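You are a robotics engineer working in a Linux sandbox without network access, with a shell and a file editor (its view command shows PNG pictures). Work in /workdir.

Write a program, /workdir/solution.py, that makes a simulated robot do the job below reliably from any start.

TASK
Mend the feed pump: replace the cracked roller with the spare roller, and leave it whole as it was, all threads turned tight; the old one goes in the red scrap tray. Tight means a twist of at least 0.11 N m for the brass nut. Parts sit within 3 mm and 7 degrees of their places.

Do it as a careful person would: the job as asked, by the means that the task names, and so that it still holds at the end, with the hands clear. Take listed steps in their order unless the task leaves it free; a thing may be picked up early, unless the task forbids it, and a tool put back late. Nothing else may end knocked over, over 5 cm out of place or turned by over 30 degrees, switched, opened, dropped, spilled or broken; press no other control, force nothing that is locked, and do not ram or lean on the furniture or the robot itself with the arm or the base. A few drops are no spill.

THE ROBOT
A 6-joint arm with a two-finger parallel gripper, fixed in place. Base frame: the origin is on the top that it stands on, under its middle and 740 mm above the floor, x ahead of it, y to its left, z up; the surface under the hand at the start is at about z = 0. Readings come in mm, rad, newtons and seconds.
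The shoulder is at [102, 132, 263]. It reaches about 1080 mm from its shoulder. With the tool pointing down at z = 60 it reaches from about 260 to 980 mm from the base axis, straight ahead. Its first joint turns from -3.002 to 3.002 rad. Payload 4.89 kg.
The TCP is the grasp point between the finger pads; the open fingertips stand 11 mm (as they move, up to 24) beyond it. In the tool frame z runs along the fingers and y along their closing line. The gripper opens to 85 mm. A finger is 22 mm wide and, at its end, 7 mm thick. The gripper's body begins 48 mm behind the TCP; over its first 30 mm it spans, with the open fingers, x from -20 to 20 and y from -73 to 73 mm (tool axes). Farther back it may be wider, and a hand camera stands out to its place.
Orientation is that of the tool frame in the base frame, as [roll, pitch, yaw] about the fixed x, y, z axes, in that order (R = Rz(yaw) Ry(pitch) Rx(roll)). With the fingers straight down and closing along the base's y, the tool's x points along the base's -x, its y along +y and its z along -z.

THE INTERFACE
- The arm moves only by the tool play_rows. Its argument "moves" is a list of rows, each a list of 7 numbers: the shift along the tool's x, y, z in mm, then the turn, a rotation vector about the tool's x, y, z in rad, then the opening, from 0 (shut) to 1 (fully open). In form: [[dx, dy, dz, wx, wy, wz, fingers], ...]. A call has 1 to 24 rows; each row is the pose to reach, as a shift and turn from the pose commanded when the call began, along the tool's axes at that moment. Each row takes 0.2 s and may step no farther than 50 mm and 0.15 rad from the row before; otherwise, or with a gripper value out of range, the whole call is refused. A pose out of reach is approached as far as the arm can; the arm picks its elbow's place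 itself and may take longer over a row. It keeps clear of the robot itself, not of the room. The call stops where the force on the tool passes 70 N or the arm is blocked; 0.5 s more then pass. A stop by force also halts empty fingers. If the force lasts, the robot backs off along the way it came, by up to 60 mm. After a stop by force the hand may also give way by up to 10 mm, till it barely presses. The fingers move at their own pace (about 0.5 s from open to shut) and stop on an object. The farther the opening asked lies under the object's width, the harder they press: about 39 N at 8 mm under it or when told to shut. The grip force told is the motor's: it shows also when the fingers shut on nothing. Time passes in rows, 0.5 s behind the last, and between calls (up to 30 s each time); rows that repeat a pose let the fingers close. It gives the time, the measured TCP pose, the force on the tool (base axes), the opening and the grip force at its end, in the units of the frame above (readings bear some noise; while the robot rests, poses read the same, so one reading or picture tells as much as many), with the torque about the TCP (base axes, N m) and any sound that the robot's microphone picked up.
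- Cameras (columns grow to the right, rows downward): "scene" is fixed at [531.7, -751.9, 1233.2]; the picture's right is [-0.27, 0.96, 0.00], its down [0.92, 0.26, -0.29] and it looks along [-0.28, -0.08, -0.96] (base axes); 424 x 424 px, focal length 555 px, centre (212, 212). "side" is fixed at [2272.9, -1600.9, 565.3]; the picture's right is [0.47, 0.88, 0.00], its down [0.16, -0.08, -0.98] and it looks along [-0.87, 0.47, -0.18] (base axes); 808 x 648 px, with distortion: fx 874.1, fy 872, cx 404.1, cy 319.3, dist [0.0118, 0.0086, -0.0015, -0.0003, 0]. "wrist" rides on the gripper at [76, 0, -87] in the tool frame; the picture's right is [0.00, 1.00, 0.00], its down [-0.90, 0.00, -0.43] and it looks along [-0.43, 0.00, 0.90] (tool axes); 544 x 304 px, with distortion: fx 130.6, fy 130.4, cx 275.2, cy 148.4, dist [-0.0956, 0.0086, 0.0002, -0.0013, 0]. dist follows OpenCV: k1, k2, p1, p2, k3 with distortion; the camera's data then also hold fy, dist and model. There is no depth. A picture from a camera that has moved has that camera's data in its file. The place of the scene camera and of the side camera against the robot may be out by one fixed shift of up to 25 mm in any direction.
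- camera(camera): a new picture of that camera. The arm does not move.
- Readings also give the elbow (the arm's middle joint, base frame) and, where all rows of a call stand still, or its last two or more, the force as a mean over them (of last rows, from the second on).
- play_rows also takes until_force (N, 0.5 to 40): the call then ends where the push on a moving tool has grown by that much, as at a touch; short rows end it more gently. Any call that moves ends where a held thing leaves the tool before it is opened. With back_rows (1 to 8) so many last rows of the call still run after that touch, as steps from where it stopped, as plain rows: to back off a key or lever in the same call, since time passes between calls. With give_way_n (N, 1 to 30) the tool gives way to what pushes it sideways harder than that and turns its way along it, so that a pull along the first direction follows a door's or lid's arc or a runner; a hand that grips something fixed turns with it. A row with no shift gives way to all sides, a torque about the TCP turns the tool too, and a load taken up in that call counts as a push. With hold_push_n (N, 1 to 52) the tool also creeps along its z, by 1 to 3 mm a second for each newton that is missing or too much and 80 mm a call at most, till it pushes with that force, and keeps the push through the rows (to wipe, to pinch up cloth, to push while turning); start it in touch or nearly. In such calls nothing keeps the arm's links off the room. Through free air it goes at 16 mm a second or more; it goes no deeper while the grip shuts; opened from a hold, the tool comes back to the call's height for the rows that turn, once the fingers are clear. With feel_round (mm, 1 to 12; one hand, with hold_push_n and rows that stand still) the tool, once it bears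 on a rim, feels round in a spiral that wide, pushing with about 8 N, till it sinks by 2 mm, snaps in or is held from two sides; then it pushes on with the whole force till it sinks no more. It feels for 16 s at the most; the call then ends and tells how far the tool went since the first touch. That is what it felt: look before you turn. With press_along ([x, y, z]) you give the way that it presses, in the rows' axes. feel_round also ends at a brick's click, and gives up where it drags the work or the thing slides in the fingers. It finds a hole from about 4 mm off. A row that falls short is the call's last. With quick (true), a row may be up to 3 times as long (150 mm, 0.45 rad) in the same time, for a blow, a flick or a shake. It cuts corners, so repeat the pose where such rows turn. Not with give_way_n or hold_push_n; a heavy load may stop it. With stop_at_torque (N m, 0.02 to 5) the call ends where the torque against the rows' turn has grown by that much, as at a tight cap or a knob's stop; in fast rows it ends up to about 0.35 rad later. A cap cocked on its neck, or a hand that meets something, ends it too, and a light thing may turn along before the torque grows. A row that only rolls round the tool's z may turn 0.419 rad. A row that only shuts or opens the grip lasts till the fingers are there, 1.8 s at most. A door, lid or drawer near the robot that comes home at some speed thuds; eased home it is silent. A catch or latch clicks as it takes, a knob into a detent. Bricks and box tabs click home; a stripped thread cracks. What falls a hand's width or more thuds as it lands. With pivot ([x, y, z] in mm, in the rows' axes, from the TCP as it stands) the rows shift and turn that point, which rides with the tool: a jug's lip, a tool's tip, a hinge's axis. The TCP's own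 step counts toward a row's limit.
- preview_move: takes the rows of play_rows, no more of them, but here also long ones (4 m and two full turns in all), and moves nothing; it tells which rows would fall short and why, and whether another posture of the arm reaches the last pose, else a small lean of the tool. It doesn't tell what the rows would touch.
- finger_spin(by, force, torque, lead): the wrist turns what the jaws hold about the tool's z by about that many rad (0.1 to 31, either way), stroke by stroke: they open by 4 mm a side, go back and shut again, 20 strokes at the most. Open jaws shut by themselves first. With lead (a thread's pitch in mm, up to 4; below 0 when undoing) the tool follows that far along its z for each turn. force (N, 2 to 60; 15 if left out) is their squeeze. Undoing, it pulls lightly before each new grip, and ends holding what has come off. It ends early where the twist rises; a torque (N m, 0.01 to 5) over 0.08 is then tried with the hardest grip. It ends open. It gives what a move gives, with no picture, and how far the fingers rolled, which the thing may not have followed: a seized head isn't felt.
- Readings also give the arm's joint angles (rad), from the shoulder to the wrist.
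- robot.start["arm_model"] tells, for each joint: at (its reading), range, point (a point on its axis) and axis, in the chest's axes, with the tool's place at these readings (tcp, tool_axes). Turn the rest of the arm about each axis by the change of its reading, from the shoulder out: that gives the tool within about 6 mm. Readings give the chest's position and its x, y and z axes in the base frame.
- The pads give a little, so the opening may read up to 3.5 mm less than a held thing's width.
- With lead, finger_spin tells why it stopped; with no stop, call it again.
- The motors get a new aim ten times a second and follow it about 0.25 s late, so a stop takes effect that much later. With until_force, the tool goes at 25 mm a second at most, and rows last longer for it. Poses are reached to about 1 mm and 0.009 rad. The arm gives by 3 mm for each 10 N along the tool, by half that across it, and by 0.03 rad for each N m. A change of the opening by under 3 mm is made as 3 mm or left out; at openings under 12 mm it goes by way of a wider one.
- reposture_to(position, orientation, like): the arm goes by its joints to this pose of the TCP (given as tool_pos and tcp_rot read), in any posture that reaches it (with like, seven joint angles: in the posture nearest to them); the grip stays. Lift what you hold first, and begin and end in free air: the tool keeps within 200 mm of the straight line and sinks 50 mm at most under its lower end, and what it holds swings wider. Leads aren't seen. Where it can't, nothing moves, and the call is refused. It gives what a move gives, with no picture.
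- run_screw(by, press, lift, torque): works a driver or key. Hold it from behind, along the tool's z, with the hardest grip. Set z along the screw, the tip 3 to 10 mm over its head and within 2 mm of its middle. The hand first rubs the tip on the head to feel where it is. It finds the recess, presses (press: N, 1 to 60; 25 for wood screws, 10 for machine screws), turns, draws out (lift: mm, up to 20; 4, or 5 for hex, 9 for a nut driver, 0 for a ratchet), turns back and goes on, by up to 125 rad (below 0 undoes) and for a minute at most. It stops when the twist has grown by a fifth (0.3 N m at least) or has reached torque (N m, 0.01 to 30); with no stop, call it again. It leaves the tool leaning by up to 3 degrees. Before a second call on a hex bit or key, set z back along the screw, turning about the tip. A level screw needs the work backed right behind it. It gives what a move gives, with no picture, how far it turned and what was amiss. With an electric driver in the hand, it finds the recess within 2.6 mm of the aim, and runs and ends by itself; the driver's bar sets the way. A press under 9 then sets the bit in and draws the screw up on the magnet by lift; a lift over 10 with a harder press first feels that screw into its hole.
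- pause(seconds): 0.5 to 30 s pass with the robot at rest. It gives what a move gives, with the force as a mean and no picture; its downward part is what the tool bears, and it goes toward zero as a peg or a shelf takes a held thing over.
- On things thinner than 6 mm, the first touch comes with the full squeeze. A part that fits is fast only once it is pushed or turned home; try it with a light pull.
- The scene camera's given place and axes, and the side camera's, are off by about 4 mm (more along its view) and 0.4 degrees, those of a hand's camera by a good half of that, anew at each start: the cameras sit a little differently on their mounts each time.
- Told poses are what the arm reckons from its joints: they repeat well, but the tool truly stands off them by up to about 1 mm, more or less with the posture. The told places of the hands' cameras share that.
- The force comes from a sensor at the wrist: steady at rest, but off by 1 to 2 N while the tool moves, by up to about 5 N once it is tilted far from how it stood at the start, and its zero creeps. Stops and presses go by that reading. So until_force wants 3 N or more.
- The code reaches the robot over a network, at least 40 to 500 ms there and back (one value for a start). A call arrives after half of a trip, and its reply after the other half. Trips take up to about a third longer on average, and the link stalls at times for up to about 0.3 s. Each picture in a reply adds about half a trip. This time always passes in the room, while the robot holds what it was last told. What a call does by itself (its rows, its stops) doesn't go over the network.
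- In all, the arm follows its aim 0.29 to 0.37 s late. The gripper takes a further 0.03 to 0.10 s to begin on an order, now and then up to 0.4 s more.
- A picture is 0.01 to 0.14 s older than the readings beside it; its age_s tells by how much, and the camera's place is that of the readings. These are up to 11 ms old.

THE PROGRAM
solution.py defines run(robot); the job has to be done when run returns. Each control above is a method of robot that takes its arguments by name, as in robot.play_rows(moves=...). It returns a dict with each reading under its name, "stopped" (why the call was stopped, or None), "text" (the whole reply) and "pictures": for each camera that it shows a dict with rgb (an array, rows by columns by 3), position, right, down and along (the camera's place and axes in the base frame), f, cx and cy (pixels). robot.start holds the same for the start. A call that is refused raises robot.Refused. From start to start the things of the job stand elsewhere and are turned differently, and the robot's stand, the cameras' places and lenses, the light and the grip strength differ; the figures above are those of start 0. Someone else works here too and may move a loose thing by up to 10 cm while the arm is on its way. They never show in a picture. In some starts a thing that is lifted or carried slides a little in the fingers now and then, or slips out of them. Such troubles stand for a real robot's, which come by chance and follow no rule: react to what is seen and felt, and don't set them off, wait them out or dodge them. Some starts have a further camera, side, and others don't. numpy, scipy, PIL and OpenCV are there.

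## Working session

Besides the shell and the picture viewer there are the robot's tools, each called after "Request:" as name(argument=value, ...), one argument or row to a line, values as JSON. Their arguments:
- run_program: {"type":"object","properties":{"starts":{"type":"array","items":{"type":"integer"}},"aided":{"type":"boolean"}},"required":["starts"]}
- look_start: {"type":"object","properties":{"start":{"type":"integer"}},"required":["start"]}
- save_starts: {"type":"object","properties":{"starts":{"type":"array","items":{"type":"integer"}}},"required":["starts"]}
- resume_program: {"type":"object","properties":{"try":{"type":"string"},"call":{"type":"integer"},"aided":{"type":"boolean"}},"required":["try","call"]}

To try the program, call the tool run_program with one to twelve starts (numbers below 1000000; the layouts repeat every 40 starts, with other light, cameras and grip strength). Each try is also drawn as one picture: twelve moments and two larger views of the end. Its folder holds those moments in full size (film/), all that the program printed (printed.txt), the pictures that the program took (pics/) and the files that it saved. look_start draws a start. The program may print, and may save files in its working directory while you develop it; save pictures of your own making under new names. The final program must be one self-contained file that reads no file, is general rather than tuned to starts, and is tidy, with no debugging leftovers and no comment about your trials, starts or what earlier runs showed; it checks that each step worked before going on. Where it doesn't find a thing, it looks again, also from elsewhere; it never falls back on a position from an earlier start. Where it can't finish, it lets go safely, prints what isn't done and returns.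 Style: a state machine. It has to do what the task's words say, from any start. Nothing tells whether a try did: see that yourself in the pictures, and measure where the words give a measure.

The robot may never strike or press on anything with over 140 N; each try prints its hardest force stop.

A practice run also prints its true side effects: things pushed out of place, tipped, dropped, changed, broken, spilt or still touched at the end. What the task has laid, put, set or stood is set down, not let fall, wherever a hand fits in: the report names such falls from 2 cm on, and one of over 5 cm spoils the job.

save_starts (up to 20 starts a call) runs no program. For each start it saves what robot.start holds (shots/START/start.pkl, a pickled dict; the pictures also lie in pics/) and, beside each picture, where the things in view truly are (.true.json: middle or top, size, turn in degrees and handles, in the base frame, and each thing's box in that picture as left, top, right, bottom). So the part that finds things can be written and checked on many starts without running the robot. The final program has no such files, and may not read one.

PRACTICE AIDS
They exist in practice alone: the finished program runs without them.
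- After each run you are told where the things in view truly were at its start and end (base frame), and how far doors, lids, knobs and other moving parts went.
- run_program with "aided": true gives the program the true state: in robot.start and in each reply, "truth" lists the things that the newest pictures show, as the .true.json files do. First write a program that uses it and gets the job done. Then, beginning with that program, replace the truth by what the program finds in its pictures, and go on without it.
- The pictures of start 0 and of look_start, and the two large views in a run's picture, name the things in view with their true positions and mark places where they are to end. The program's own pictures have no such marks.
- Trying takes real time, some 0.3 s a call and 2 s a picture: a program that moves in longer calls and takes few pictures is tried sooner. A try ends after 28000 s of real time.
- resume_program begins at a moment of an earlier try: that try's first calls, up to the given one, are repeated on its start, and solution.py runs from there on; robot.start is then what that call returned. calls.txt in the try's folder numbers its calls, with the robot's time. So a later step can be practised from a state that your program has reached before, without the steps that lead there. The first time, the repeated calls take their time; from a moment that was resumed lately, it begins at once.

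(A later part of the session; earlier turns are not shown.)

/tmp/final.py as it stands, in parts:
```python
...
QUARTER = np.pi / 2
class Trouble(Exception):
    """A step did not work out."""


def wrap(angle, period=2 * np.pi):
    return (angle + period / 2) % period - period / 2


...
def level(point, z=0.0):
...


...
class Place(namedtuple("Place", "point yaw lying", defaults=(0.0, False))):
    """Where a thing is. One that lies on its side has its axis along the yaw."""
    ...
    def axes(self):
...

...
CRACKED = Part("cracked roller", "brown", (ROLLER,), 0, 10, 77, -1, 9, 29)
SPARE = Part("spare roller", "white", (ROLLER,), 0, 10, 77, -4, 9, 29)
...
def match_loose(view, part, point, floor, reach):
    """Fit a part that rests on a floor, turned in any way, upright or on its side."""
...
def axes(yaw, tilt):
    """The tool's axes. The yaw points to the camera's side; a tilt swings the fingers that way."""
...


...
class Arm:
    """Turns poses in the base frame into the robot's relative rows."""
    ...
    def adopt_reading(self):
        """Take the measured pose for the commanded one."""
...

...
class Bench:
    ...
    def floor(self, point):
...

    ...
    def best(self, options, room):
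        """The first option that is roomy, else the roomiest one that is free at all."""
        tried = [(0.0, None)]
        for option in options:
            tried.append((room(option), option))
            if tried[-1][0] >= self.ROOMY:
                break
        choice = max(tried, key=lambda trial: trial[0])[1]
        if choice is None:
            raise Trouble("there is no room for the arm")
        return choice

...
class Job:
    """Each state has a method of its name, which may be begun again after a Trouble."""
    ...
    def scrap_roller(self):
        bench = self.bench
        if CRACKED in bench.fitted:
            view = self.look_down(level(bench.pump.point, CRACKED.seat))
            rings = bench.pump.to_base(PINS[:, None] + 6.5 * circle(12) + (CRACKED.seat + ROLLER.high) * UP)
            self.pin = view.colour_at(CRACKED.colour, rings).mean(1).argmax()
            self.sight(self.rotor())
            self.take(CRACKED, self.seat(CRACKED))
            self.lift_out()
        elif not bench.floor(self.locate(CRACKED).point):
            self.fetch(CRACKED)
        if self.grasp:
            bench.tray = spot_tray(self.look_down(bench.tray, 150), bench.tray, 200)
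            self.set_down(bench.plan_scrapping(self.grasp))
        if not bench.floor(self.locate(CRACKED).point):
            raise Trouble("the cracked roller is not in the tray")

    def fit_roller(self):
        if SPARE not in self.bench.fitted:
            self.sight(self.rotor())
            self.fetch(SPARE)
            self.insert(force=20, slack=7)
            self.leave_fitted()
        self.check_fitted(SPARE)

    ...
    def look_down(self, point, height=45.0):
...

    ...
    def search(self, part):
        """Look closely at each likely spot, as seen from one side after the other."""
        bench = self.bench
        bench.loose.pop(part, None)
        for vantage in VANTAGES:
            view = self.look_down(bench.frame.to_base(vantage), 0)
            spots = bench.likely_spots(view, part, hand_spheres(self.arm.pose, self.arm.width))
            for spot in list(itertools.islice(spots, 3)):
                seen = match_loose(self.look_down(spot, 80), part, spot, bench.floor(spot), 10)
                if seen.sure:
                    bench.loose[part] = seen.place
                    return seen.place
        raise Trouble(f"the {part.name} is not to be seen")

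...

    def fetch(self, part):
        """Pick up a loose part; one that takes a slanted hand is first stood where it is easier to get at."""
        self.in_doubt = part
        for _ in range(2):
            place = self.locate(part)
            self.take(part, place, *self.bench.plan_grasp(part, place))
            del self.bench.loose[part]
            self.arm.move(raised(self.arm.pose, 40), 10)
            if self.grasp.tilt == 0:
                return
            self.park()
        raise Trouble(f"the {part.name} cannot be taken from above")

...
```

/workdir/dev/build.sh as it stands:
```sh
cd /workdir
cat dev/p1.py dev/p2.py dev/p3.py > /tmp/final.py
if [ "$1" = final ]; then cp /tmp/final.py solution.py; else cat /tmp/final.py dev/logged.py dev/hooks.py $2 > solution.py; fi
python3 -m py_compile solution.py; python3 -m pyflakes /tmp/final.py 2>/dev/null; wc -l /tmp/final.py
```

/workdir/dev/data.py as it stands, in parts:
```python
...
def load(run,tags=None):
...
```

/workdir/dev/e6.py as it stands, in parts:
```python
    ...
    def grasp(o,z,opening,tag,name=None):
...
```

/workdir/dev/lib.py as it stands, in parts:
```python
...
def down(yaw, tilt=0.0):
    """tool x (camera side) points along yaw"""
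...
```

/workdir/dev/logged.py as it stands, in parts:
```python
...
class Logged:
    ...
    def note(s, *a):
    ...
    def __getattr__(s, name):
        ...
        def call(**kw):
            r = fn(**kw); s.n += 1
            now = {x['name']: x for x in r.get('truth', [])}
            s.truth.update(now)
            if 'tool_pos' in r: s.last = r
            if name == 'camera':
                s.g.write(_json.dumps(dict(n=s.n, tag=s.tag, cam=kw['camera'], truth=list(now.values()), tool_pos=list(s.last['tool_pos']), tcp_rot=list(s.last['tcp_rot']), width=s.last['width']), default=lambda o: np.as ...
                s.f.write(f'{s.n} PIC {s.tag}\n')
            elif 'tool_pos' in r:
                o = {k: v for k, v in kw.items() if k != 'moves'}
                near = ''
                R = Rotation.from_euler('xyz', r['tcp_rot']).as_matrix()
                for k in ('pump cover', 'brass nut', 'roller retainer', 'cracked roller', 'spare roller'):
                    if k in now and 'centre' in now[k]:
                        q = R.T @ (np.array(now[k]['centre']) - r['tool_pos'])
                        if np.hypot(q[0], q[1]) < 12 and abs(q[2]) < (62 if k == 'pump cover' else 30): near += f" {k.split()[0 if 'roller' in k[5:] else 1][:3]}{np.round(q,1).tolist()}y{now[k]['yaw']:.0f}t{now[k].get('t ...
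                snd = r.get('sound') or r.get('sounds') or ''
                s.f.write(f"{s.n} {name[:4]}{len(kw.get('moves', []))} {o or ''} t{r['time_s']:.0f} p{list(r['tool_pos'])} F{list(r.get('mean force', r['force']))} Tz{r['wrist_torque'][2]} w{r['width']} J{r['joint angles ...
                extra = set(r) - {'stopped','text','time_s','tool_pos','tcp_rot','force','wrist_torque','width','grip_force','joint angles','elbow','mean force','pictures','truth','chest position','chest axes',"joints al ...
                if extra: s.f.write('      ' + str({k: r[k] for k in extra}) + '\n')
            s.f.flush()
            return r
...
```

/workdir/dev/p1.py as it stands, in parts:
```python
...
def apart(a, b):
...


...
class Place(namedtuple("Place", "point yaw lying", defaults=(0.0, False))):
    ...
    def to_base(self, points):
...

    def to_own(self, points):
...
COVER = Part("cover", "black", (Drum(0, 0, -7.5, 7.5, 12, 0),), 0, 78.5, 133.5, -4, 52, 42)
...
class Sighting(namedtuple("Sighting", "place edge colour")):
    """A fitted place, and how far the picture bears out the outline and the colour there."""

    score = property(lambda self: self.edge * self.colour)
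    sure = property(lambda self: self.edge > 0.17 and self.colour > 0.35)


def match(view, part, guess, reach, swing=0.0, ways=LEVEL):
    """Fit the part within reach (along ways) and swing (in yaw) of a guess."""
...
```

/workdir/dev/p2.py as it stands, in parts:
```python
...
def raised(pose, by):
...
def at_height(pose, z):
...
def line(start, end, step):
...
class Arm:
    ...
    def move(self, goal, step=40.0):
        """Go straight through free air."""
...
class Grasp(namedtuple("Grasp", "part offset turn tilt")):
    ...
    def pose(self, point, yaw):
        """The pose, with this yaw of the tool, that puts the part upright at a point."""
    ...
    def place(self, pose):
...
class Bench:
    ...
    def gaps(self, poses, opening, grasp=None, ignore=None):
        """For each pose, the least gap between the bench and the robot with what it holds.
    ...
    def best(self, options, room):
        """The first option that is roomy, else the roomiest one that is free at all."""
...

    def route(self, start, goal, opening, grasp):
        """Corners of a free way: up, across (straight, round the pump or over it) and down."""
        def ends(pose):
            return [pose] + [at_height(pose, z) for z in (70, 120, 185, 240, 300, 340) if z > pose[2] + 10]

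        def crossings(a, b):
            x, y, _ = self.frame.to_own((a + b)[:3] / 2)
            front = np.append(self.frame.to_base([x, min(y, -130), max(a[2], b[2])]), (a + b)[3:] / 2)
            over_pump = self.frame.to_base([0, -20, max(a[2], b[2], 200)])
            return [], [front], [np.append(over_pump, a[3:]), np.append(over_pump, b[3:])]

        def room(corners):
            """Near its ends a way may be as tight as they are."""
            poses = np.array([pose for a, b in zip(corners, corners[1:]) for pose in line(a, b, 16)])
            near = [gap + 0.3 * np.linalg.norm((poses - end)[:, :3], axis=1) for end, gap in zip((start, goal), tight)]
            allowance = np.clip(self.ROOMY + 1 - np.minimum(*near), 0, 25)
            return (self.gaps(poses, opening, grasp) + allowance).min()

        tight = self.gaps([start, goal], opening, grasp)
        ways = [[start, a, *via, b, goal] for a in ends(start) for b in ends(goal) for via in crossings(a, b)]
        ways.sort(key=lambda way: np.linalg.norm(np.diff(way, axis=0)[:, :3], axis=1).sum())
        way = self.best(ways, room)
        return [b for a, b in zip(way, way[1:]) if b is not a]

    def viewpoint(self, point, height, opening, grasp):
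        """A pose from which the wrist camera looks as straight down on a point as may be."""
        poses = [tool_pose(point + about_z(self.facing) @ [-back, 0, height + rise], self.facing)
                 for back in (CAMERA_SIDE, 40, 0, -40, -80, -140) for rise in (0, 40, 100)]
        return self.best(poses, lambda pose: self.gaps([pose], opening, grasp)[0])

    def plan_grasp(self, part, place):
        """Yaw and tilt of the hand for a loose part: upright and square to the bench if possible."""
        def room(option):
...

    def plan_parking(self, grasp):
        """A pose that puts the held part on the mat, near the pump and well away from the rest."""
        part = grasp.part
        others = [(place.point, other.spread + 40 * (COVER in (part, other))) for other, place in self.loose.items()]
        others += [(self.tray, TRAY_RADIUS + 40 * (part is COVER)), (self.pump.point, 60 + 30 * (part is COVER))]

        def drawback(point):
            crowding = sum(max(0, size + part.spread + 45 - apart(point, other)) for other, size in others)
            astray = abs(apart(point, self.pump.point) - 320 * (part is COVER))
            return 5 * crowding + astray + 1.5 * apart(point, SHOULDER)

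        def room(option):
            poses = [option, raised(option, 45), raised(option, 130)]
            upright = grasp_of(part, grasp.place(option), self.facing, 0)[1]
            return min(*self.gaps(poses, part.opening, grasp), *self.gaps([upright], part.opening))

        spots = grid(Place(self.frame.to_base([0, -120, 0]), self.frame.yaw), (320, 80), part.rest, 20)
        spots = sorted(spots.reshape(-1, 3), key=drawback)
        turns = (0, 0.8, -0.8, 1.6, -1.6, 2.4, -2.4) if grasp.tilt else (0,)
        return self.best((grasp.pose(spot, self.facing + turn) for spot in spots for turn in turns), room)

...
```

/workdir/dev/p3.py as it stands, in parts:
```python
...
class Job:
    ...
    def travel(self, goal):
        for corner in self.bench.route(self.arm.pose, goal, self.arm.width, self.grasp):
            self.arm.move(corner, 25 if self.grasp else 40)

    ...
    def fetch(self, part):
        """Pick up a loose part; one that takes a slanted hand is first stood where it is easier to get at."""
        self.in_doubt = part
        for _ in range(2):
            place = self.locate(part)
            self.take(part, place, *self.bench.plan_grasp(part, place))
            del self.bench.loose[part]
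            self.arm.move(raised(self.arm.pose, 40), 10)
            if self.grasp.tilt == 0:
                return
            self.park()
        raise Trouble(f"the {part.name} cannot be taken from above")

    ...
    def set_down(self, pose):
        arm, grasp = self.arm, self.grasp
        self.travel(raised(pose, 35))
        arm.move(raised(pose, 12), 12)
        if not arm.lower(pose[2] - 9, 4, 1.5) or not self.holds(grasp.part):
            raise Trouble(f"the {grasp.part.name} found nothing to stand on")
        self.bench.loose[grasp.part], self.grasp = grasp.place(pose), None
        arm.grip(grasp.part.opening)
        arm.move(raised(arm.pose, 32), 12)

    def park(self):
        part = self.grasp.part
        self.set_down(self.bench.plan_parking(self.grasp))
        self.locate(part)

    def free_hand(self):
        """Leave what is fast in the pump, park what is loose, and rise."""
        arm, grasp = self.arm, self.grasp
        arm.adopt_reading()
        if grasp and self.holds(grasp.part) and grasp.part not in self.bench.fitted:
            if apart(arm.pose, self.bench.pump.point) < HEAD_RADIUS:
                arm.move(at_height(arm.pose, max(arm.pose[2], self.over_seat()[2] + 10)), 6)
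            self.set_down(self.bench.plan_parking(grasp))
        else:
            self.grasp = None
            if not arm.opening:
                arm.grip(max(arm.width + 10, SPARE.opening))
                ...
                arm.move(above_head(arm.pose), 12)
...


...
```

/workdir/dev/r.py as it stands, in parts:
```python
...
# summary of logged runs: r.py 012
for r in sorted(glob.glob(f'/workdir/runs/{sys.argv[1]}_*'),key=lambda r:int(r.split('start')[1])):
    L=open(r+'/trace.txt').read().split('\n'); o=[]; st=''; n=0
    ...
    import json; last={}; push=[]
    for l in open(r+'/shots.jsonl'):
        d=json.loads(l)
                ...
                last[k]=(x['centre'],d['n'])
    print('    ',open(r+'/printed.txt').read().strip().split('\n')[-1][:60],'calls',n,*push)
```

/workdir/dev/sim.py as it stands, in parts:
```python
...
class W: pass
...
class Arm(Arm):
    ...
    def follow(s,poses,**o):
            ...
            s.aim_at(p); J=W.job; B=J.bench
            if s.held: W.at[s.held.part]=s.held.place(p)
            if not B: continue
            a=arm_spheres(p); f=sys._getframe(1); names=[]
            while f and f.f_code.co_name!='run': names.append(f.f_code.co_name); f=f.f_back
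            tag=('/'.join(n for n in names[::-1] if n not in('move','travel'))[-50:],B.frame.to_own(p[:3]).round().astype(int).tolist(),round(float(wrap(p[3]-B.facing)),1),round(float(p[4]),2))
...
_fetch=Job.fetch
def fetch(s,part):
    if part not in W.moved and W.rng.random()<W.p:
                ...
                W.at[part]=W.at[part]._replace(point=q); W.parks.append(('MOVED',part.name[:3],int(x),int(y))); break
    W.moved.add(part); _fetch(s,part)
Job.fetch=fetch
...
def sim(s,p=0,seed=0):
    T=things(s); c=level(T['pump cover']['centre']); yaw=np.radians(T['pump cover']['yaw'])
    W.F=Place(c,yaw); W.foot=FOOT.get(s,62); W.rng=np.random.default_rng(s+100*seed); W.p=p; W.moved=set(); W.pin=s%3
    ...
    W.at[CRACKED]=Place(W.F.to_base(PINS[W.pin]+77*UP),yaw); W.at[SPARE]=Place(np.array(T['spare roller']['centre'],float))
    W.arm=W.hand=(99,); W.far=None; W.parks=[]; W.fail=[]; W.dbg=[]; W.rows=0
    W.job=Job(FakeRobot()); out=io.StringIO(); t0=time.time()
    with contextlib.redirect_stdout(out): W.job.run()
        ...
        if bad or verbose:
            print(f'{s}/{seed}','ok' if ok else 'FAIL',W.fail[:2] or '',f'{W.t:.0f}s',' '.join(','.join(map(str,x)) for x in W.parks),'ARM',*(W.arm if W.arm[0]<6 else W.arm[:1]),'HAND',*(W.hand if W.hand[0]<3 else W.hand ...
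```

```bash
cd /workdir; python3 dev/r.py 013; cat dev/t.py | head -20; for s in 8 28 33; do echo == $s; n=$(grep "left the tool" runs/013_start$s/trace.txt | head -1 | cut -d' ' -f1); python3 dev/t.py runs/013_start$s $((n-5)) $((n+6)) x | cut -c1-210; done
```

```text
8 fit0.2 173:{'heard': 'thud'} [173:the arm stopped on its way (stopped in row 5: the held th] [188:there is no room for the arm] [204:there is no room for the arm] [220:there is no room for the arm] [238:there is no room for the arm] ins [] spin [] NOSNAP LOW 178:in_seat/spare e0.1 c0.49 182:searchU/spare e0.12 c0.18 184:searchU/spare e0.2 c0.0 186:searchU/spare e0.18 c0.02 192:in_seat/spare e0.08 c0.51 196:searchU/spare e0.2 c0.0 BIG 33:take/cover[-0.4, 2.2] 119:take/retai[-0.4, 2.5]
     Not done: fit the spare roller; put the retainer back; screw calls 239
14 fit0.14 ins [1, 1, 1, 1] spin ['3.84', '0.0'] snap  
     The pump is mended. calls 295
20 fit0.19 ins [1, 1, 1, 1] spin ['3.875', '0.0'] snap LOW 24:calibrate/cover e0.2 c1.0 202:locateU/retai e0.07 c0.0 209:take/retai e0.22 c0.83 BIG 118:take/retai[-0.1, 2.4]
     The pump is mended. calls 304
28 fit0.19 [267:the arm stopped on its way (stopped in row 5: the held th] [277:the cover is no longer where it was seen] [287:the cover is no longer where it was seen] [294:there is no room for the arm] [303:the cover is no longer where it was seen] ins [1, 1, 1, 0] spin ['3.822', '0.017'] NOSNAP LOW 116:take/retai e0.23 c0.98 138:take/crack e0.22 c0.89 153:locateU/crack e0.22 c1.0 272:in_seat/cover e0.17 c0.41 274:sight/cover e0.22 c0.43 277:take/cover e0.15 c0.0 
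     Not done: press the cover home; take the hand clear calls 305
30 fit0.18 ins [1, 1, 1, 1] spin ['3.805', '0.0'] snap  
     The pump is mended. calls 290
33 fit0.24 [147:the cracked roller was lost (stopped in row 8: the held t] ins [1, 1, 1, 1] spin ['3.805', '0.017'] snap  BIG 239:check_grasp/retai[-1.0, 2.0] 302:take/cover[0.1, 2.2]
     The pump is mended. calls 318
import sys,re
# usage: t.py run_dir from to [nopic]
d,a,b=sys.argv[1],int(sys.argv[2]),int(sys.argv[3]); n=0
for l in open(d+'/trace.txt'):
    l=l.rstrip()
    if l.startswith('      {'): continue
    m=re.match(r'(\d+) ',l)
    if m: n=int(m.group(1))
    if not a<=n<=b or (len(sys.argv)>4 and ' PIC' in l): continue
    l=re.sub(r'stopped in row','row',l); l=re.sub(r'the force on the tool changed by as m.*','TOUCH',l)
    l=l.replace(', ',',').replace('play','').replace("'",'').replace('until_force: ','uf').replace('stop_at_torque: ','st').replace('  ',' ')
    print(l[:330 if '#' in l else 190])
== 8
168 6 t307 p[603.9,-412.5,49.5] F[0.0,0.2,-0.1] Tz0.02 w28.9 J-0.058 T0.20
169 6 {uf6} t309 p[603.9,-412.7,31.2] F[0.2,-0.1,0.0] Tz0.01 w28.9 J-0.058 T0.20 spa[-5.2,0.5,20.6]y40t0
170 2 t311 p[603.9,-412.7,31.3] F[0.31,-0.06,0.05] Tz0.02 w17.9 J-0.058 T0.20 spa[-5.2,0.5,20.7]y40t0
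171 4 t313 p[603.8,-412.5,71.3] F[0.0,0.0,-0.8] Tz0.0 w17.9 J-0.058 T0.20 spa[-5.5,0.5,20.6]y40t0
  # > set_down
172 2 t314 p[604.0,-412.7,119.6] F[0.6,-0.1,-0.6] Tz0.01 w17.9 J-0.058 T0.20 spa[-5.2,0.5,21.0]y40t0
173 7 t316 p[683.6,-383.3,167.3] F[0.1,-0.2,-0.2] Tz0.0 w0.0 J0.045 T0.20 row 5: the held thing left the tool; the commanded pose is now the measured one
  # TROUBLE the arm stopped on its way (row 5: the held thing left the tool; the commanded pose is now the measured one)
  # STATE recover
174 2 t317 p[683.4,-383.3,167.1] F[-0.16,-0.34,-0.21] Tz-0.01 w28.9 J0.044 T0.20
175 5 t319 p[764.7,-391.5,340.1] F[0.0,0.2,-0.4] Tz-0.01 w28.9 J0.108 T0.00
177 6 t323 p[776.8,-402.6,121.9] F[0.0,0.1,0.2] Tz0.0 w28.9 J0.106 T0.00
  # M in_seat spare_roller e0.10 c0.49 d[5.3,-6.3,0.0] err [76.3,-115.7,67.0]
  # > search spare roller
179 6 t325 p[764.8,-392.0,339.9] F[0.0,0.2,-0.2] Tz0.0 w28.9 J0.108 T0.00
== 28
262 6 t505 p[657.8,-596.3,116.1] F[-0.3,-0.5,-0.4] Tz0.02 w42.5 J-0.162 T0.01
263 6 {uf6} t507 p[657.7,-596.3,99.0] F[-0.3,0.3,-0.7] Tz0.02 w42.5 J-0.162 T0.01 cov[-0.9,-1.9,56.0]y45t0
264 2 t508 p[657.7,-596.3,99.1] F[-0.33,0.17,-0.44] Tz0.02 w24.1 J-0.162 T0.01 cov[-0.9,-0.6,56.1]y45t0
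265 4 t510 p[657.5,-596.0,138.8] F[0.6,-0.3,-1.8] Tz0.0 w24.1 J-0.162 T0.01 cov[-1.3,-0.6,55.8]y45t0
  # > insert
266 7 t512 p[541.4,-640.9,230.6] F[0.1,0.3,-1.8] Tz0.02 w24.1 J-0.311 T0.01 cov[-0.8,-1.0,56.6]y45t0
267 7 t514 p[427.8,-633.7,230.7] F[0.1,-0.5,-0.8] Tz0.0 w0.0 J-0.457 T0.00 row 5: the held thing left the tool; the commanded pose is now the measured one
  # TROUBLE the arm stopped on its way (row 5: the held thing left the tool; the commanded pose is now the measured one)
  # STATE recover
268 2 t515 p[427.6,-633.8,230.9] F[0.33,-0.54,-0.92] Tz0.0 w28.9 J-0.457 T0.00
269 3 t517 p[416.1,-668.0,340.4] F[0.3,-0.4,-1.0] Tz0.0 w28.9 J-0.476 T0.00
271 5 t520 p[423.3,-682.8,178.8] F[-0.5,-0.4,-0.3] Tz0.01 w28.9 J-0.475 T0.00
  # M in_seat cover e0.17 c0.41 d[-6.5,4.5,0.0] err [-192.5,319.6,47.0]
  # STATE fit_cover
273 1 t521 p[423.3,-682.8,178.7] F[-0.25,-0.09,-0.22] Tz0.0 w28.9 J-0.475 T0.00
== 33
142 2 t248 p[164.7,-782.7,156.2] F[-0.3,-0.1,-0.6] Tz0.01 w28.8 J-0.035 T0.01
  # M take cracked_roller e0.30 c0.92 d[0.5,0.6,0.0] err [0.8,-0.1,0.0]
144 7 t250 p[165.3,-782.9,118.2] F[-0.2,0.0,-0.1] Tz0.01 w28.8 J-0.037 T0.00
145 6 {uf6} t252 p[165.2,-783.1,100.0] F[0.3,0.1,-0.7] Tz0.02 w28.8 J-0.037 T0.00 cra[1.1,-0.3,23.0]y0t0
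146 2 t253 p[165.1,-783.1,100.2] F[-0.41,-0.21,-0.31] Tz0.01 w17.9 J-0.037 T0.00 cra[0.1,0.8,23.2]y-1t0
147 8 t256 p[165.0,-782.8,128.7] F[-0.1,0.3,-0.7] Tz0.0 w0.0 J-0.037 T0.00 row 8: the held thing left the tool; the commanded pose is now the measured one
  # TROUBLE the cracked roller was lost (row 8: the held thing left the tool; the commanded pose is now the measured one)
  # STATE recover
148 2 t257 p[165.0,-782.8,128.5] F[0.05,0.02,-0.8] Tz0.0 w28.8 J-0.037 T0.00
149 3 t258 p[165.1,-782.8,160.6] F[0.1,0.2,-1.0] Tz0.0 w28.8 J-0.037 T0.00
150 5 t260 p[160.0,-815.9,340.5] F[-0.4,0.4,-0.8] Tz-0.01 w28.8 J-0.04 T0.00
152 6 t263 p[163.0,-835.1,122.1] F[0.1,0.3,-0.4] Tz0.02 w28.8 J-0.035 T0.00
  # M in_seat cracked_roller e0.41 c1.00 d[1.9,-1.2,0.0] err [0.3,0.1,0.0]
  # STATE scrap_roller
```

View /workdir/runs/013_start28/film.png

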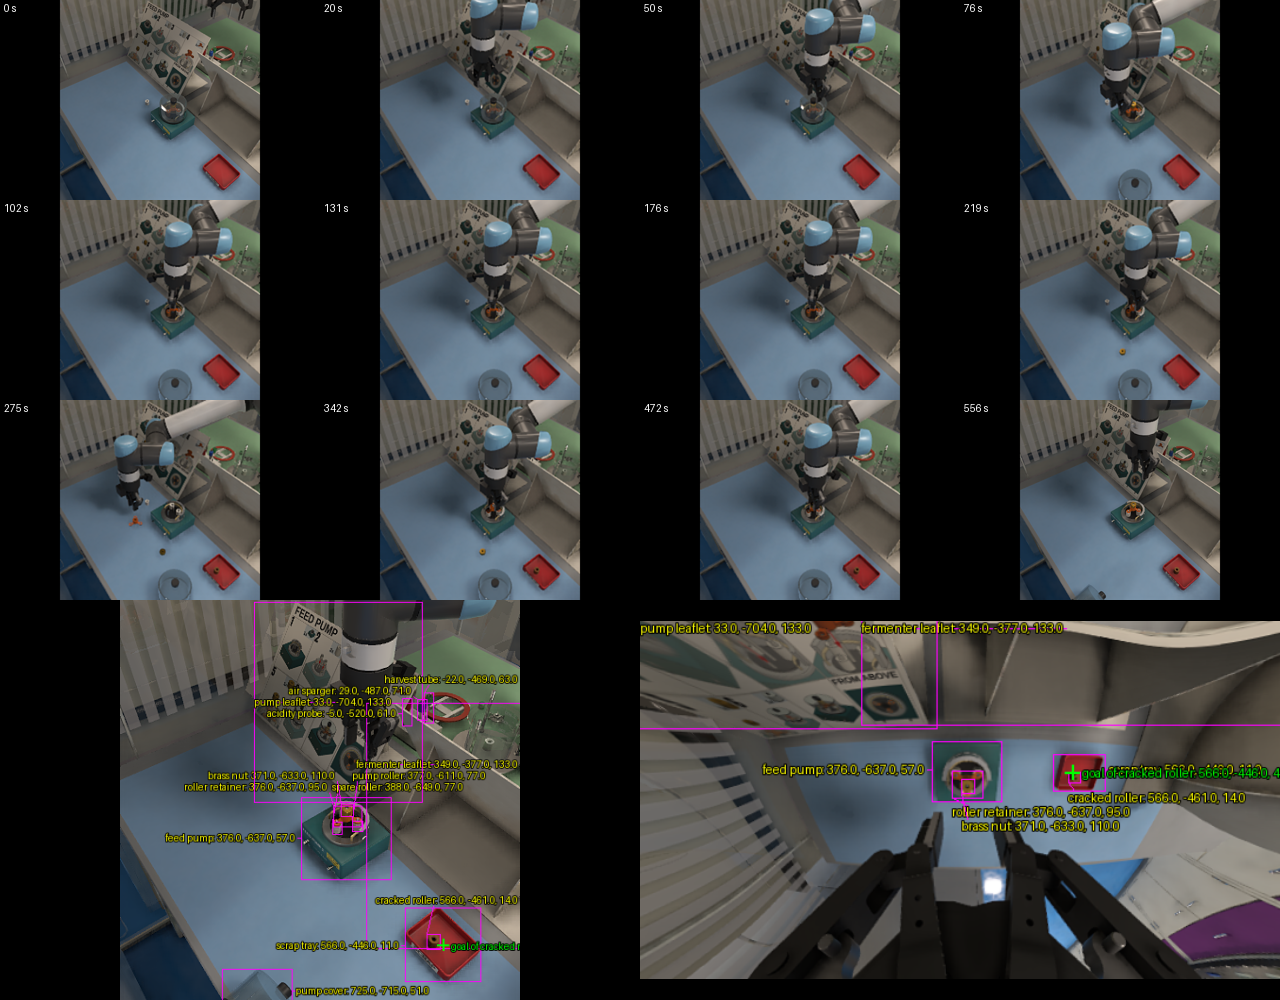

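```bash
cd /workdir; cat dev/pv.py; grep -n "PIC" runs/013_start30/trace.txt | awk '{print $1,$3}' | cut -d: -f2 | tr '\n' ';'
```

```text
import sys; sys.path.insert(0,'/workdir/dev')
from data import *
# pv.py run:call ... -> /tmp/a.png
ims=[]
for a in sys.argv[1:]:
    r,n=a.split(':'); d=min(load('/workdir/runs/'+r),key=lambda d:abs(d['n']-int(n)))
    im=cv2.resize(d['pic']['rgb'][20:240,135:415],None,fx=1.6,fy=1.6,interpolation=cv2.INTER_CUBIC); cv2.putText(im,a,(5,15),0,0.5,(255,0,0),1); ims.append(im)
sheet(ims,4,'/tmp/a.png')
2 survey;5 survey;7 survey;9 search;11 search;13 calibrate;15 calibrate;17 calibrate;19 calibrate;21 calibrate;23 calibrate;25 calibrate;27 calibrate;29 remove_cover;32 take;47 set_down;49 remove_nut;52 take;112 set_down;114 remove_retainer;118 take;132 set_down;134 scrap_roller;136 scrap_roller;140 take;148 take;155 set_down;157 fit_roller;159 fit_roller;162 take;175 set_down;177 set_down;180 take;196 insert;198 fit_retainer;200 fit_retainer;203 take;210 take;218 insert;220 fit_nut;222 fit_nut;225 take;265 insert;267 insert;269 fit_cover;271 fit_cover;274 take;289 insert;
```

```bash
cd /workdir; python3 dev/pv.py 013_start30:29 013_start30:49 013_start30:114 013_start30:134 013_start30:157 013_start30:47 013_start30:225 013_start30:203 013_start30:112 013_start8:180 013_start28:270 013_start30:180
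```

```text
(no output)
```

View /tmp/a.png

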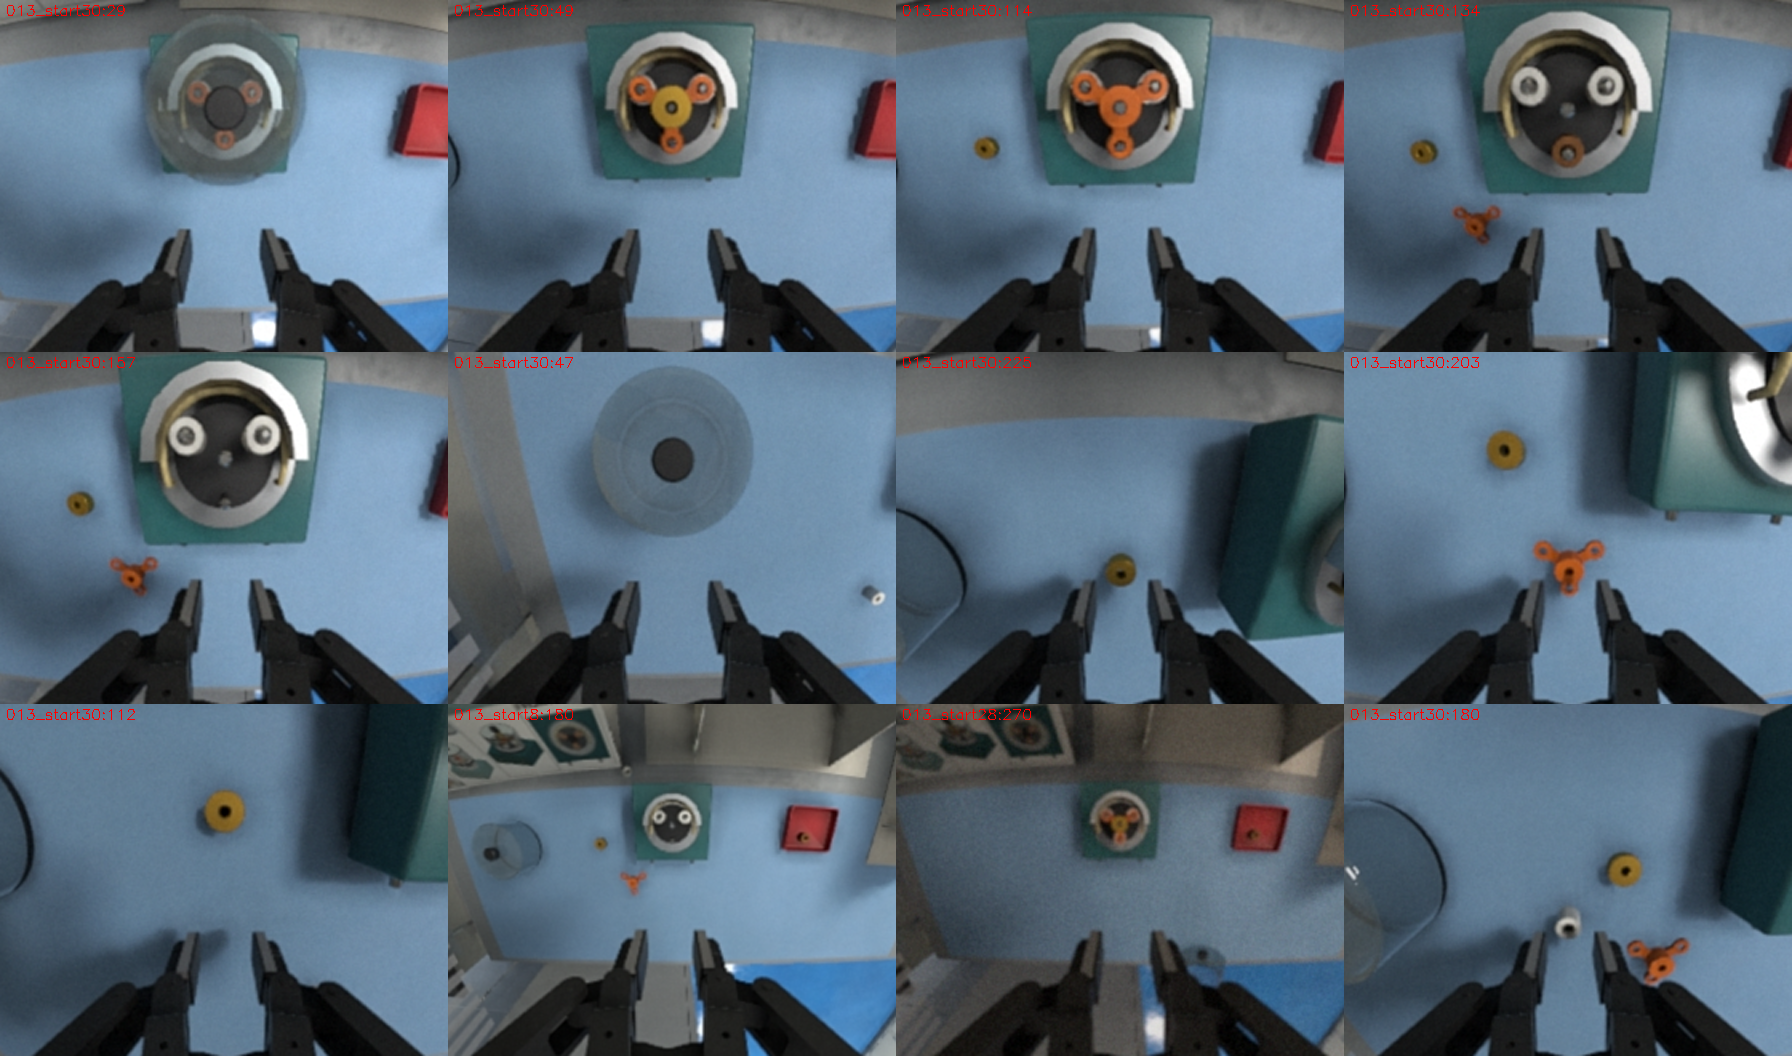

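```bash
cd /workdir; cat > /tmp/ed.py <<'E'
def sub(f,a,b):
    f='/workdir/dev/'+f; s=open(f).read(); assert s.count(a)==1,(f,s.count(a),a); open(f,'w').write(s.replace(a,b))
E
python3 - <<'E'
exec(open('/tmp/ed.py').read())
s=open('dev/p2.py').read()
a=s.index('    def route('); b=s.index('    def viewpoint(')
s=s[:a]+'''    def route(self, start, goal, opening, grasp):
        """Corners of a free way: up, across and down. What is held stays as low as it can."""
        def ends(pose):
            return [pose] + [at_height(pose, z) for z in (70, 120, 185, 240, 300, 340) if z > pose[2] + 10]

        def crossings(a, b):
            """Straight, round the front of the pump, with the hand's turn over the pump, or by a step."""
            x, y, _ = self.frame.to_own((a + b)[:3] / 2)
            front = np.append(self.frame.to_base([x, min(y, -130), max(a[2], b[2])]), (a + b)[3:] / 2)
            over_pump = self.frame.to_base([0, -20, max(a[2], b[2], 200)])
            steps = line(a, b, 25)[:-1] if grasp and abs(a[2] - b[2]) > 30 else []
            return ([], [front], [np.append(over_pump, a[3:]), np.append(over_pump, b[3:])],
                    *([at_height(pose, a[2]), at_height(pose, b[2])] for pose in steps))

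        def effort(corners):
            points = np.array(corners)[:, :3]
            heights = (points[1:, 2] + points[:-1, 2]) / 2 - min(start[2], goal[2])
            return np.linalg.norm(np.diff(points, axis=0), axis=1) @ (1 + heights / 25 * bool(grasp))

        def room(corners):
            """Near its ends a way may be as tight as they are."""
            poses = np.array([pose for a, b in zip(corners, corners[1:]) for pose in line(a, b, 16)])
            near = [gap + 0.3 * np.linalg.norm((poses - end)[:, :3], axis=1) for end, gap in zip((start, goal), tight)]
            allowance = np.clip(self.ROOMY + 1 - np.minimum(*near), 0, 25)
            return (self.gaps(poses, opening, grasp) + allowance).min()

        tight = self.gaps([start, goal], opening, grasp)
        ways = [[start, a, *via, b, goal] for a in ends(start) for b in ends(goal) for via in crossings(a, b)]
        way = self.best(sorted(ways, key=effort), room)
        return [b for a, b in zip(way, way[1:]) if b is not a]

'''+s[b:]
open('dev/p2.py','w').write(s)
sub('p2.py','''    def plan_parking(self, grasp):
        """A pose that puts the held part on the mat, near the pump and well away from the rest."""''','''    def plan_parking(self, grasp, near):
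        """A pose that puts the held part on the mat, near a point and well away from the rest."""''')
sub('p2.py','abs(apart(point, self.pump.point) - 320 * (part is COVER))','abs(apart(point, near) - 300 * (part is COVER))')
sub('p3.py','self.set_down(self.bench.plan_parking(self.grasp))','self.set_down(self.bench.plan_parking(self.grasp, self.arm.pose))')
sub('p3.py','self.set_down(self.bench.plan_parking(grasp))','self.set_down(self.bench.plan_parking(grasp, arm.pose))')
sub('p3.py','self.arm.move(raised(self.arm.pose, 40), 10)','self.arm.move(raised(self.arm.pose, 20), 10)')
sub('p3.py','''        self.travel(raised(pose, 35))
        arm.move(raised(pose, 12), 12)
''','''        self.travel(raised(pose, 20))
        arm.move(raised(pose, 10), 10)
''')
sub('p3.py','25 if self.grasp else 40','20 if self.grasp else 40')
sub('p1.py','self.edge > 0.17 and self.colour > 0.35','self.edge > 0.16 and self.score > 0.12')
sub('sim.py',"            if s.held: W.at[s.held.part]=s.held.place(p)\n","""            if s.held:
                q=s.held.place(p).point; d=apart(q,W.at[s.held.part].point); W.at[s.held.part]=s.held.place(p)
                if q[2]-s.held.part.rest>60: W.high[s.held.part.name[:3]]=round(W.high.get(s.held.part.name[:3],0)+d)
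""")
sub('sim.py',"W.rows=0\n","W.rows=0; W.high={}\n")
sub('sim.py',"f'{W.t:.0f}s',","f'{W.t:.0f}s',list(W.high.values()),")
E
sh dev/build.sh; python3 dev/sim.py '[0,1,3,5,8,9,14,15,17,25,28,30,33,35,38,39]' 0 '[0]' v | sed 's/cra,260,-19 //' | cut -c1-170
python3 - <<'E'
import glob,re,numpy as np,collections
S=collections.defaultdict(list)
for r in glob.glob('/workdir/runs/01[1-3]_*/trace.txt'):
    for l in open(r):
        m=re.match(r'\s+# M (\w+) (\w+) e([\d.]+) c([\d.]+) d\[(.*?)\]\s*err \[(.*?)\]',l)
        if m and not m.group(1).endswith('L'):
            v=np.array(eval(m.group(6))); S[m.group(2),np.hypot(*v[:2])<4.5 and abs(v[2])<6].append(float(m.group(3))*float(m.group(4)))
for k in sorted(S): print(k,len(S[k]),np.round(sorted(S[k])[:4] if k[1] else sorted(S[k])[-4:],2))
E
```

```text
1185 /tmp/final.py
0/0 ok  2s [349, 252, 412, 275, 120] cov,-300,-40 bra,-80,-120 ret,-160,-140 ARM 11 HAND 13  
1/0 ok  2s [463, 288, 266, 300, 128] cov,-320,-40 bra,-140,-40 ret,140,-60 ARM 24 HAND 14  
3/0 ok  2s [463, 288, 266, 310, 170] cov,-320,-40 bra,-140,-40 ret,140,-60 Gspa,0.8,0 ARM 24 HAND 12  
5/0 ok  3s [280, 288, 304, 306, 144] cov,-300,-40 bra,-140,-40 ret,-160,-140 ARM 20 HAND 10  
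8/0 ok  10s [302, 288, 288, 297, 212] cov,-300,-40 bra,-140,-40 ret,-80,-120 Gspa,0.0,0.35 spa,-160,-100 ARM 17 HAND 9  
9/0 ok  2s [302, 288, 352, 275, 110] cov,-300,-40 bra,-140,-40 ret,-160,-140 Gspa,1.3,0 ARM 11 HAND 10  
14/0 ok  5s [280, 288, 288, 306, 407] cov,-300,-40 bra,-140,-40 ret,-80,-120 Gspa,1.0,0.35 spa,-160,-100 ARM 18 HAND 13  
15/0 ok  2s [266, 238, 288, 310, 144] cov,-280,-40 bra,140,-80 ret,-80,-120 ARM 24 HAND 13  
17/0 ok  5s [280, 288, 288, 336, 334] cov,-300,-40 bra,-140,-40 ret,-80,-120 Gspa,0.8,0.35 spa,-160,-100 ARM 24 HAND 11  
25/0 ok  2s [330, 334, 288, 270, 133] cov,-300,-40 bra,-160,-40 ret,-80,-120 Gspa,1.3,0 ARM 19 HAND 10  
28/0 ok  3s [342, 252, 288, 300, 162] cov,220,-180 bra,80,-120 ret,-80,-120 Gspa,0.0,0.2 spa,-140,-40 ARM 24 HAND 13  
30/0 ok  3s [280, 288, 344, 284, 160] cov,-300,-40 bra,-140,-40 ret,-120,-120 Gspa,0.3,-0.35 spa,-200,-120 ARM 14 HAND 13  
33/0 ok  6s [280, 288, 288, 284, 408] cov,-300,-40 bra,-140,-40 ret,-80,-120 Gspa,0.0,0.5 spa,-160,-100 ARM 20 HAND 12  
35/0 ok  3s [330, 288, 288, 297, 100] cov,-300,-40 bra,-140,-40 ret,-80,-120 Gspa,-0.5,0.35 spa,-160,-100 ARM 17 HAND 8  
38/0 ok  3s [342, 252, 266, 336, 144] cov,220,-180 bra,80,-120 ret,-140,-60 Gspa,0.0,0.2 spa,-80,-120 ARM 21 HAND 12  
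39/0 ok  2s [280, 288, 301, 284, 171] cov,-300,-40 bra,-140,-40 ret,-60,-140 ARM 20 HAND 14  
('brass_nut', np.True_) 92 [0.32 0.32 0.33 0.37]
('cover', np.False_) 33 [0.44 0.49 0.54 0.55]
('cover', np.True_) 180 [0.   0.22 0.23 0.24]
('cracked_roller', np.True_) 32 [0.2  0.21 0.21 0.22]
('retainer', np.False_) 2 [0. 0.]
('retainer', np.True_) 104 [0.12 0.16 0.17 0.17]
('rotor', np.True_) 52 [0.44 0.47 0.48 0.49]
('spare_roller', np.False_) 23 [0.05 0.52 0.55 0.6 ]
('spare_roller', np.True_) 90 [0.06 0.08 0.09 0.1 ]
```

```bash
cd /workdir; python3 - <<'E'
exec(open('/tmp/ed.py').read())
sub('p3.py','''    def fetch(self, part):
        """Pick up a loose part; one that takes a slanted hand is first stood where it is easier to get at."""''','''    def fetch(self, part, slant=0.0):
        """Pick up a loose part. If that takes more than this slant of the hand, the part is first
        stood where it is easier to get at."""''')
sub('p3.py','if self.grasp.tilt == 0:','if abs(self.grasp.tilt) <= slant:')
sub('p3.py','self.fetch(SPARE)','self.fetch(SPARE, slant=0.5)')
sub('p3.py','self.fetch(CRACKED)','self.fetch(CRACKED, slant=QUARTER)')
sub('p3.py','''                seen = match_loose(self.look_down(spot, 80), part, spot, bench.floor(spot), 10)
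''','''                try:
                    seen = match_loose(self.look_down(spot, 80), part, spot, bench.floor(spot), 10)
                except NoRoom:
                    continue
''')
sub('p2.py','raise Trouble("there is no room for the arm")','raise NoRoom("there is no room for the arm")')
sub('p1.py','''    """A step did not work out."""
''','''    """A step did not work out."""


class NoRoom(Trouble):
    """No pose or way is free for the arm."""
''')
sub('sim.py','def fetch(s,part):','def fetch(s,part,**k):')
sub('sim.py','_fetch(s,part)','_fetch(s,part,**k)')
E
cat > dev/drop.py <<'E'

# forced drops
_rng = np.random.default_rng()
_D = dict(job=None, grasp=None, left=None, count=0)
P_DROP, MAX_DROPS, ONLY = 0.45, 4, None
_init = Job.__init__
def _new_init(self, robot): _init(self, robot); _D['job'] = self
Job.__init__ = _new_init
_follow = Arm.follow
def _dropping(self, poses, **options):
    job = _D['job']; g = job.grasp
    import sys
    names = []; f = sys._getframe(1)
    while f: names.append(f.f_code.co_name); f = f.f_back
    carrying = g is not None and not self.opening and not options and ('travel' in names or 'lift_out' in names or 'fetch' in names) and 'align' not in names and 'take' not in names
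    if carrying and _D['grasp'] is not g.offset:
        _D['grasp'] = g.offset
        _D['left'] = int(_rng.integers(2, 26)) if _rng.random() < P_DROP and _D['count'] < MAX_DROPS and (ONLY is None or g.part in ONLY) else None
    if carrying and _D['left'] is not None:
        if _D['left'] >= len(poses): _D['left'] -= len(poses)
        else:
            k = _D['left']; _D['left'] = None; _D['count'] += 1; origin, tool = self.aim
            rows = [[*map(float, [*(p[:3] - origin) @ tool, *Rotation.from_matrix(tool.T @ axes(*p[3:])).as_rotvec()]), 0.0 if i < k else (self.width + 3) / 85] for i, p in enumerate(poses[:k + 3][:24])]
            self.reading = self.robot.play_rows(moves=rows); self.adopt_reading()
            self.reading = self.robot.play_rows(moves=[[0] * 7] * 2)
            self.robot.note('DROP', g.part.name.replace(' ', '_'), job.bench.frame.to_own(g.place(poses[min(k + 1, len(poses) - 1)]).point).round())
            return 'the held thing left the tool'
    return _follow(self, poses, **options)
Arm.follow = _dropping
E
cat > dev/d.py <<'E'
import sys,glob,re,json,numpy as np
exec(open('/tmp/final.py').read())
for r in sorted(glob.glob(f'/workdir/runs/{sys.argv[1]}_*'),key=lambda r:int(r.split('start')[1])):
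    s=int(r.split('start')[1]); T={x['name']:x for x in json.load(open(f'/workdir/shots/{s%40}/pics/000_scene.true.json'))['things']}
    F=Place(level(T['pump cover']['centre']),np.radians(T['pump cover']['yaw'])); shots=[json.loads(l) for l in open(r+'/shots.jsonl')]; n=0; o=[]
    for l in open(r+'/trace.txt'):
        m=re.match(r'(\d+) ',l)
        if m: n=int(m.group(1))
        if '# DROP' in l:
            part=l.split()[2]; name={'cover':'pump cover','retainer':'roller retainer'}.get(part,part.replace('_',' '))
            t=[x for d in shots if n<d['n']<n+14 for x in d['truth'] if x['name']==name][:1]
            o.append(f"\n   {n} {part[:5]} {[int(v) for v in eval(l.split(part)[1])]} -> "+(f"{F.to_own(np.array(t[0]['centre'],float)).round().astype(int).tolist()} t{t[0].get('tilt')}" if t else '?'))
        elif 'left the tool' in l and m: o.append(f'\n   {n} REAL SLIP')
        elif '# TROUBLE' in l and 'left the' not in l and (not o or o[-1]!=f'[{l.strip()[10:60]}]'): o.append(f'[{l.strip()[10:60]}]')
    print(s,open(r+'/printed.txt').read().strip().split('\n')[-1][:40],*o)
E
sh dev/build.sh; python3 dev/sim.py 'range(40)' 0 '[0]' | cut -c1-250;  python3 dev/sim.py '[8,14,17,20,30,33,35]' 0 '[0]' v| sed 's/cra,260,-19 //' | cut -c1-170; grep -h " M .* spare" runs/013_*/trace.txt | grep -v "L spare" | awk '{e=substr($5,2);c=substr($6,2); if (e*c<0.2) print}' | sort | uniq | grep -v "err \[-\?[0-9][0-9]" | cut -c1-100 | head
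```

```text
1193 /tmp/final.py
30/0 ok  2s [280, 288, 344, 284, 144] cov,-300,-40 bra,-140,-40 ret,-120,-120 cra,260,-19 Gspa,0.3,-0.35 ARM -8 ('fit_roller/insert/lower', [0, -20, 99], 0.0, -0.35) HAND 14  
33/0 ok ['route<travel<insert'] 9s [280, 288, 288, 284, 408] cov,-300,-40 bra,-140,-40 ret,-80,-120 cra,260,-19 Gspa,0.0,0.5 spa,-160,-100 ARM 20 HAND 12  
8/0 ok  12s [302, 288, 288, 297, 108] cov,-300,-40 bra,-140,-40 ret,-80,-120 Gspa,0.0,0.35 ARM 14 HAND 9  
14/0 ok  3s [280, 288, 288, 306, 147] cov,-300,-40 bra,-140,-40 ret,-80,-120 Gspa,1.0,0.35 ARM 12 HAND 13  
17/0 ok  3s [280, 288, 288, 336, 125] cov,-300,-40 bra,-140,-40 ret,-80,-120 Gspa,0.8,0.35 ARM 12 HAND 11  
20/0 ok  3s [280, 288, 288, 297, 154] cov,-300,-40 bra,-140,-40 ret,-80,-120 Gspa,0.0,0.35 ARM 11 HAND 13  
30/0 ok  2s [280, 288, 344, 284, 144] cov,-300,-40 bra,-140,-40 ret,-120,-120 Gspa,0.3,-0.35 ARM -8 ('fit_roller/insert/lower', [0, -20, 99], 0.0, -0.35) HAND 14  
33/0 ok ['route<travel<insert'] 9s [280, 288, 288, 284, 408] cov,-300,-40 bra,-140,-40 ret,-80,-120 Gspa,0.0,0.5 spa,-160,-100 ARM 20 HAND 12  
35/0 ok  2s [330, 288, 288, 297, 81] cov,-300,-40 bra,-140,-40 ret,-80,-120 Gspa,-0.5,0.35 ARM 14 HAND 8  
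   # M take spare_roller e0.29 c0.64 d[0.5, 0.7, 0.0] err [0.3, 0.6, 0.0]
```

```bash
cd /workdir; python3 - <<'E'
exec(open('/tmp/ed.py').read())
sub('p3.py','if abs(self.grasp.tilt) <= slant:','if 0 <= self.grasp.tilt <= slant or part is CRACKED:')
sub('p3.py','self.fetch(SPARE, slant=0.5)','self.fetch(SPARE, slant=0.35)')
sub('p3.py','self.fetch(CRACKED, slant=QUARTER)','self.fetch(CRACKED)')
E
sh dev/build.sh dev dev/drop.py
```

```text
1193 /tmp/final.py
```

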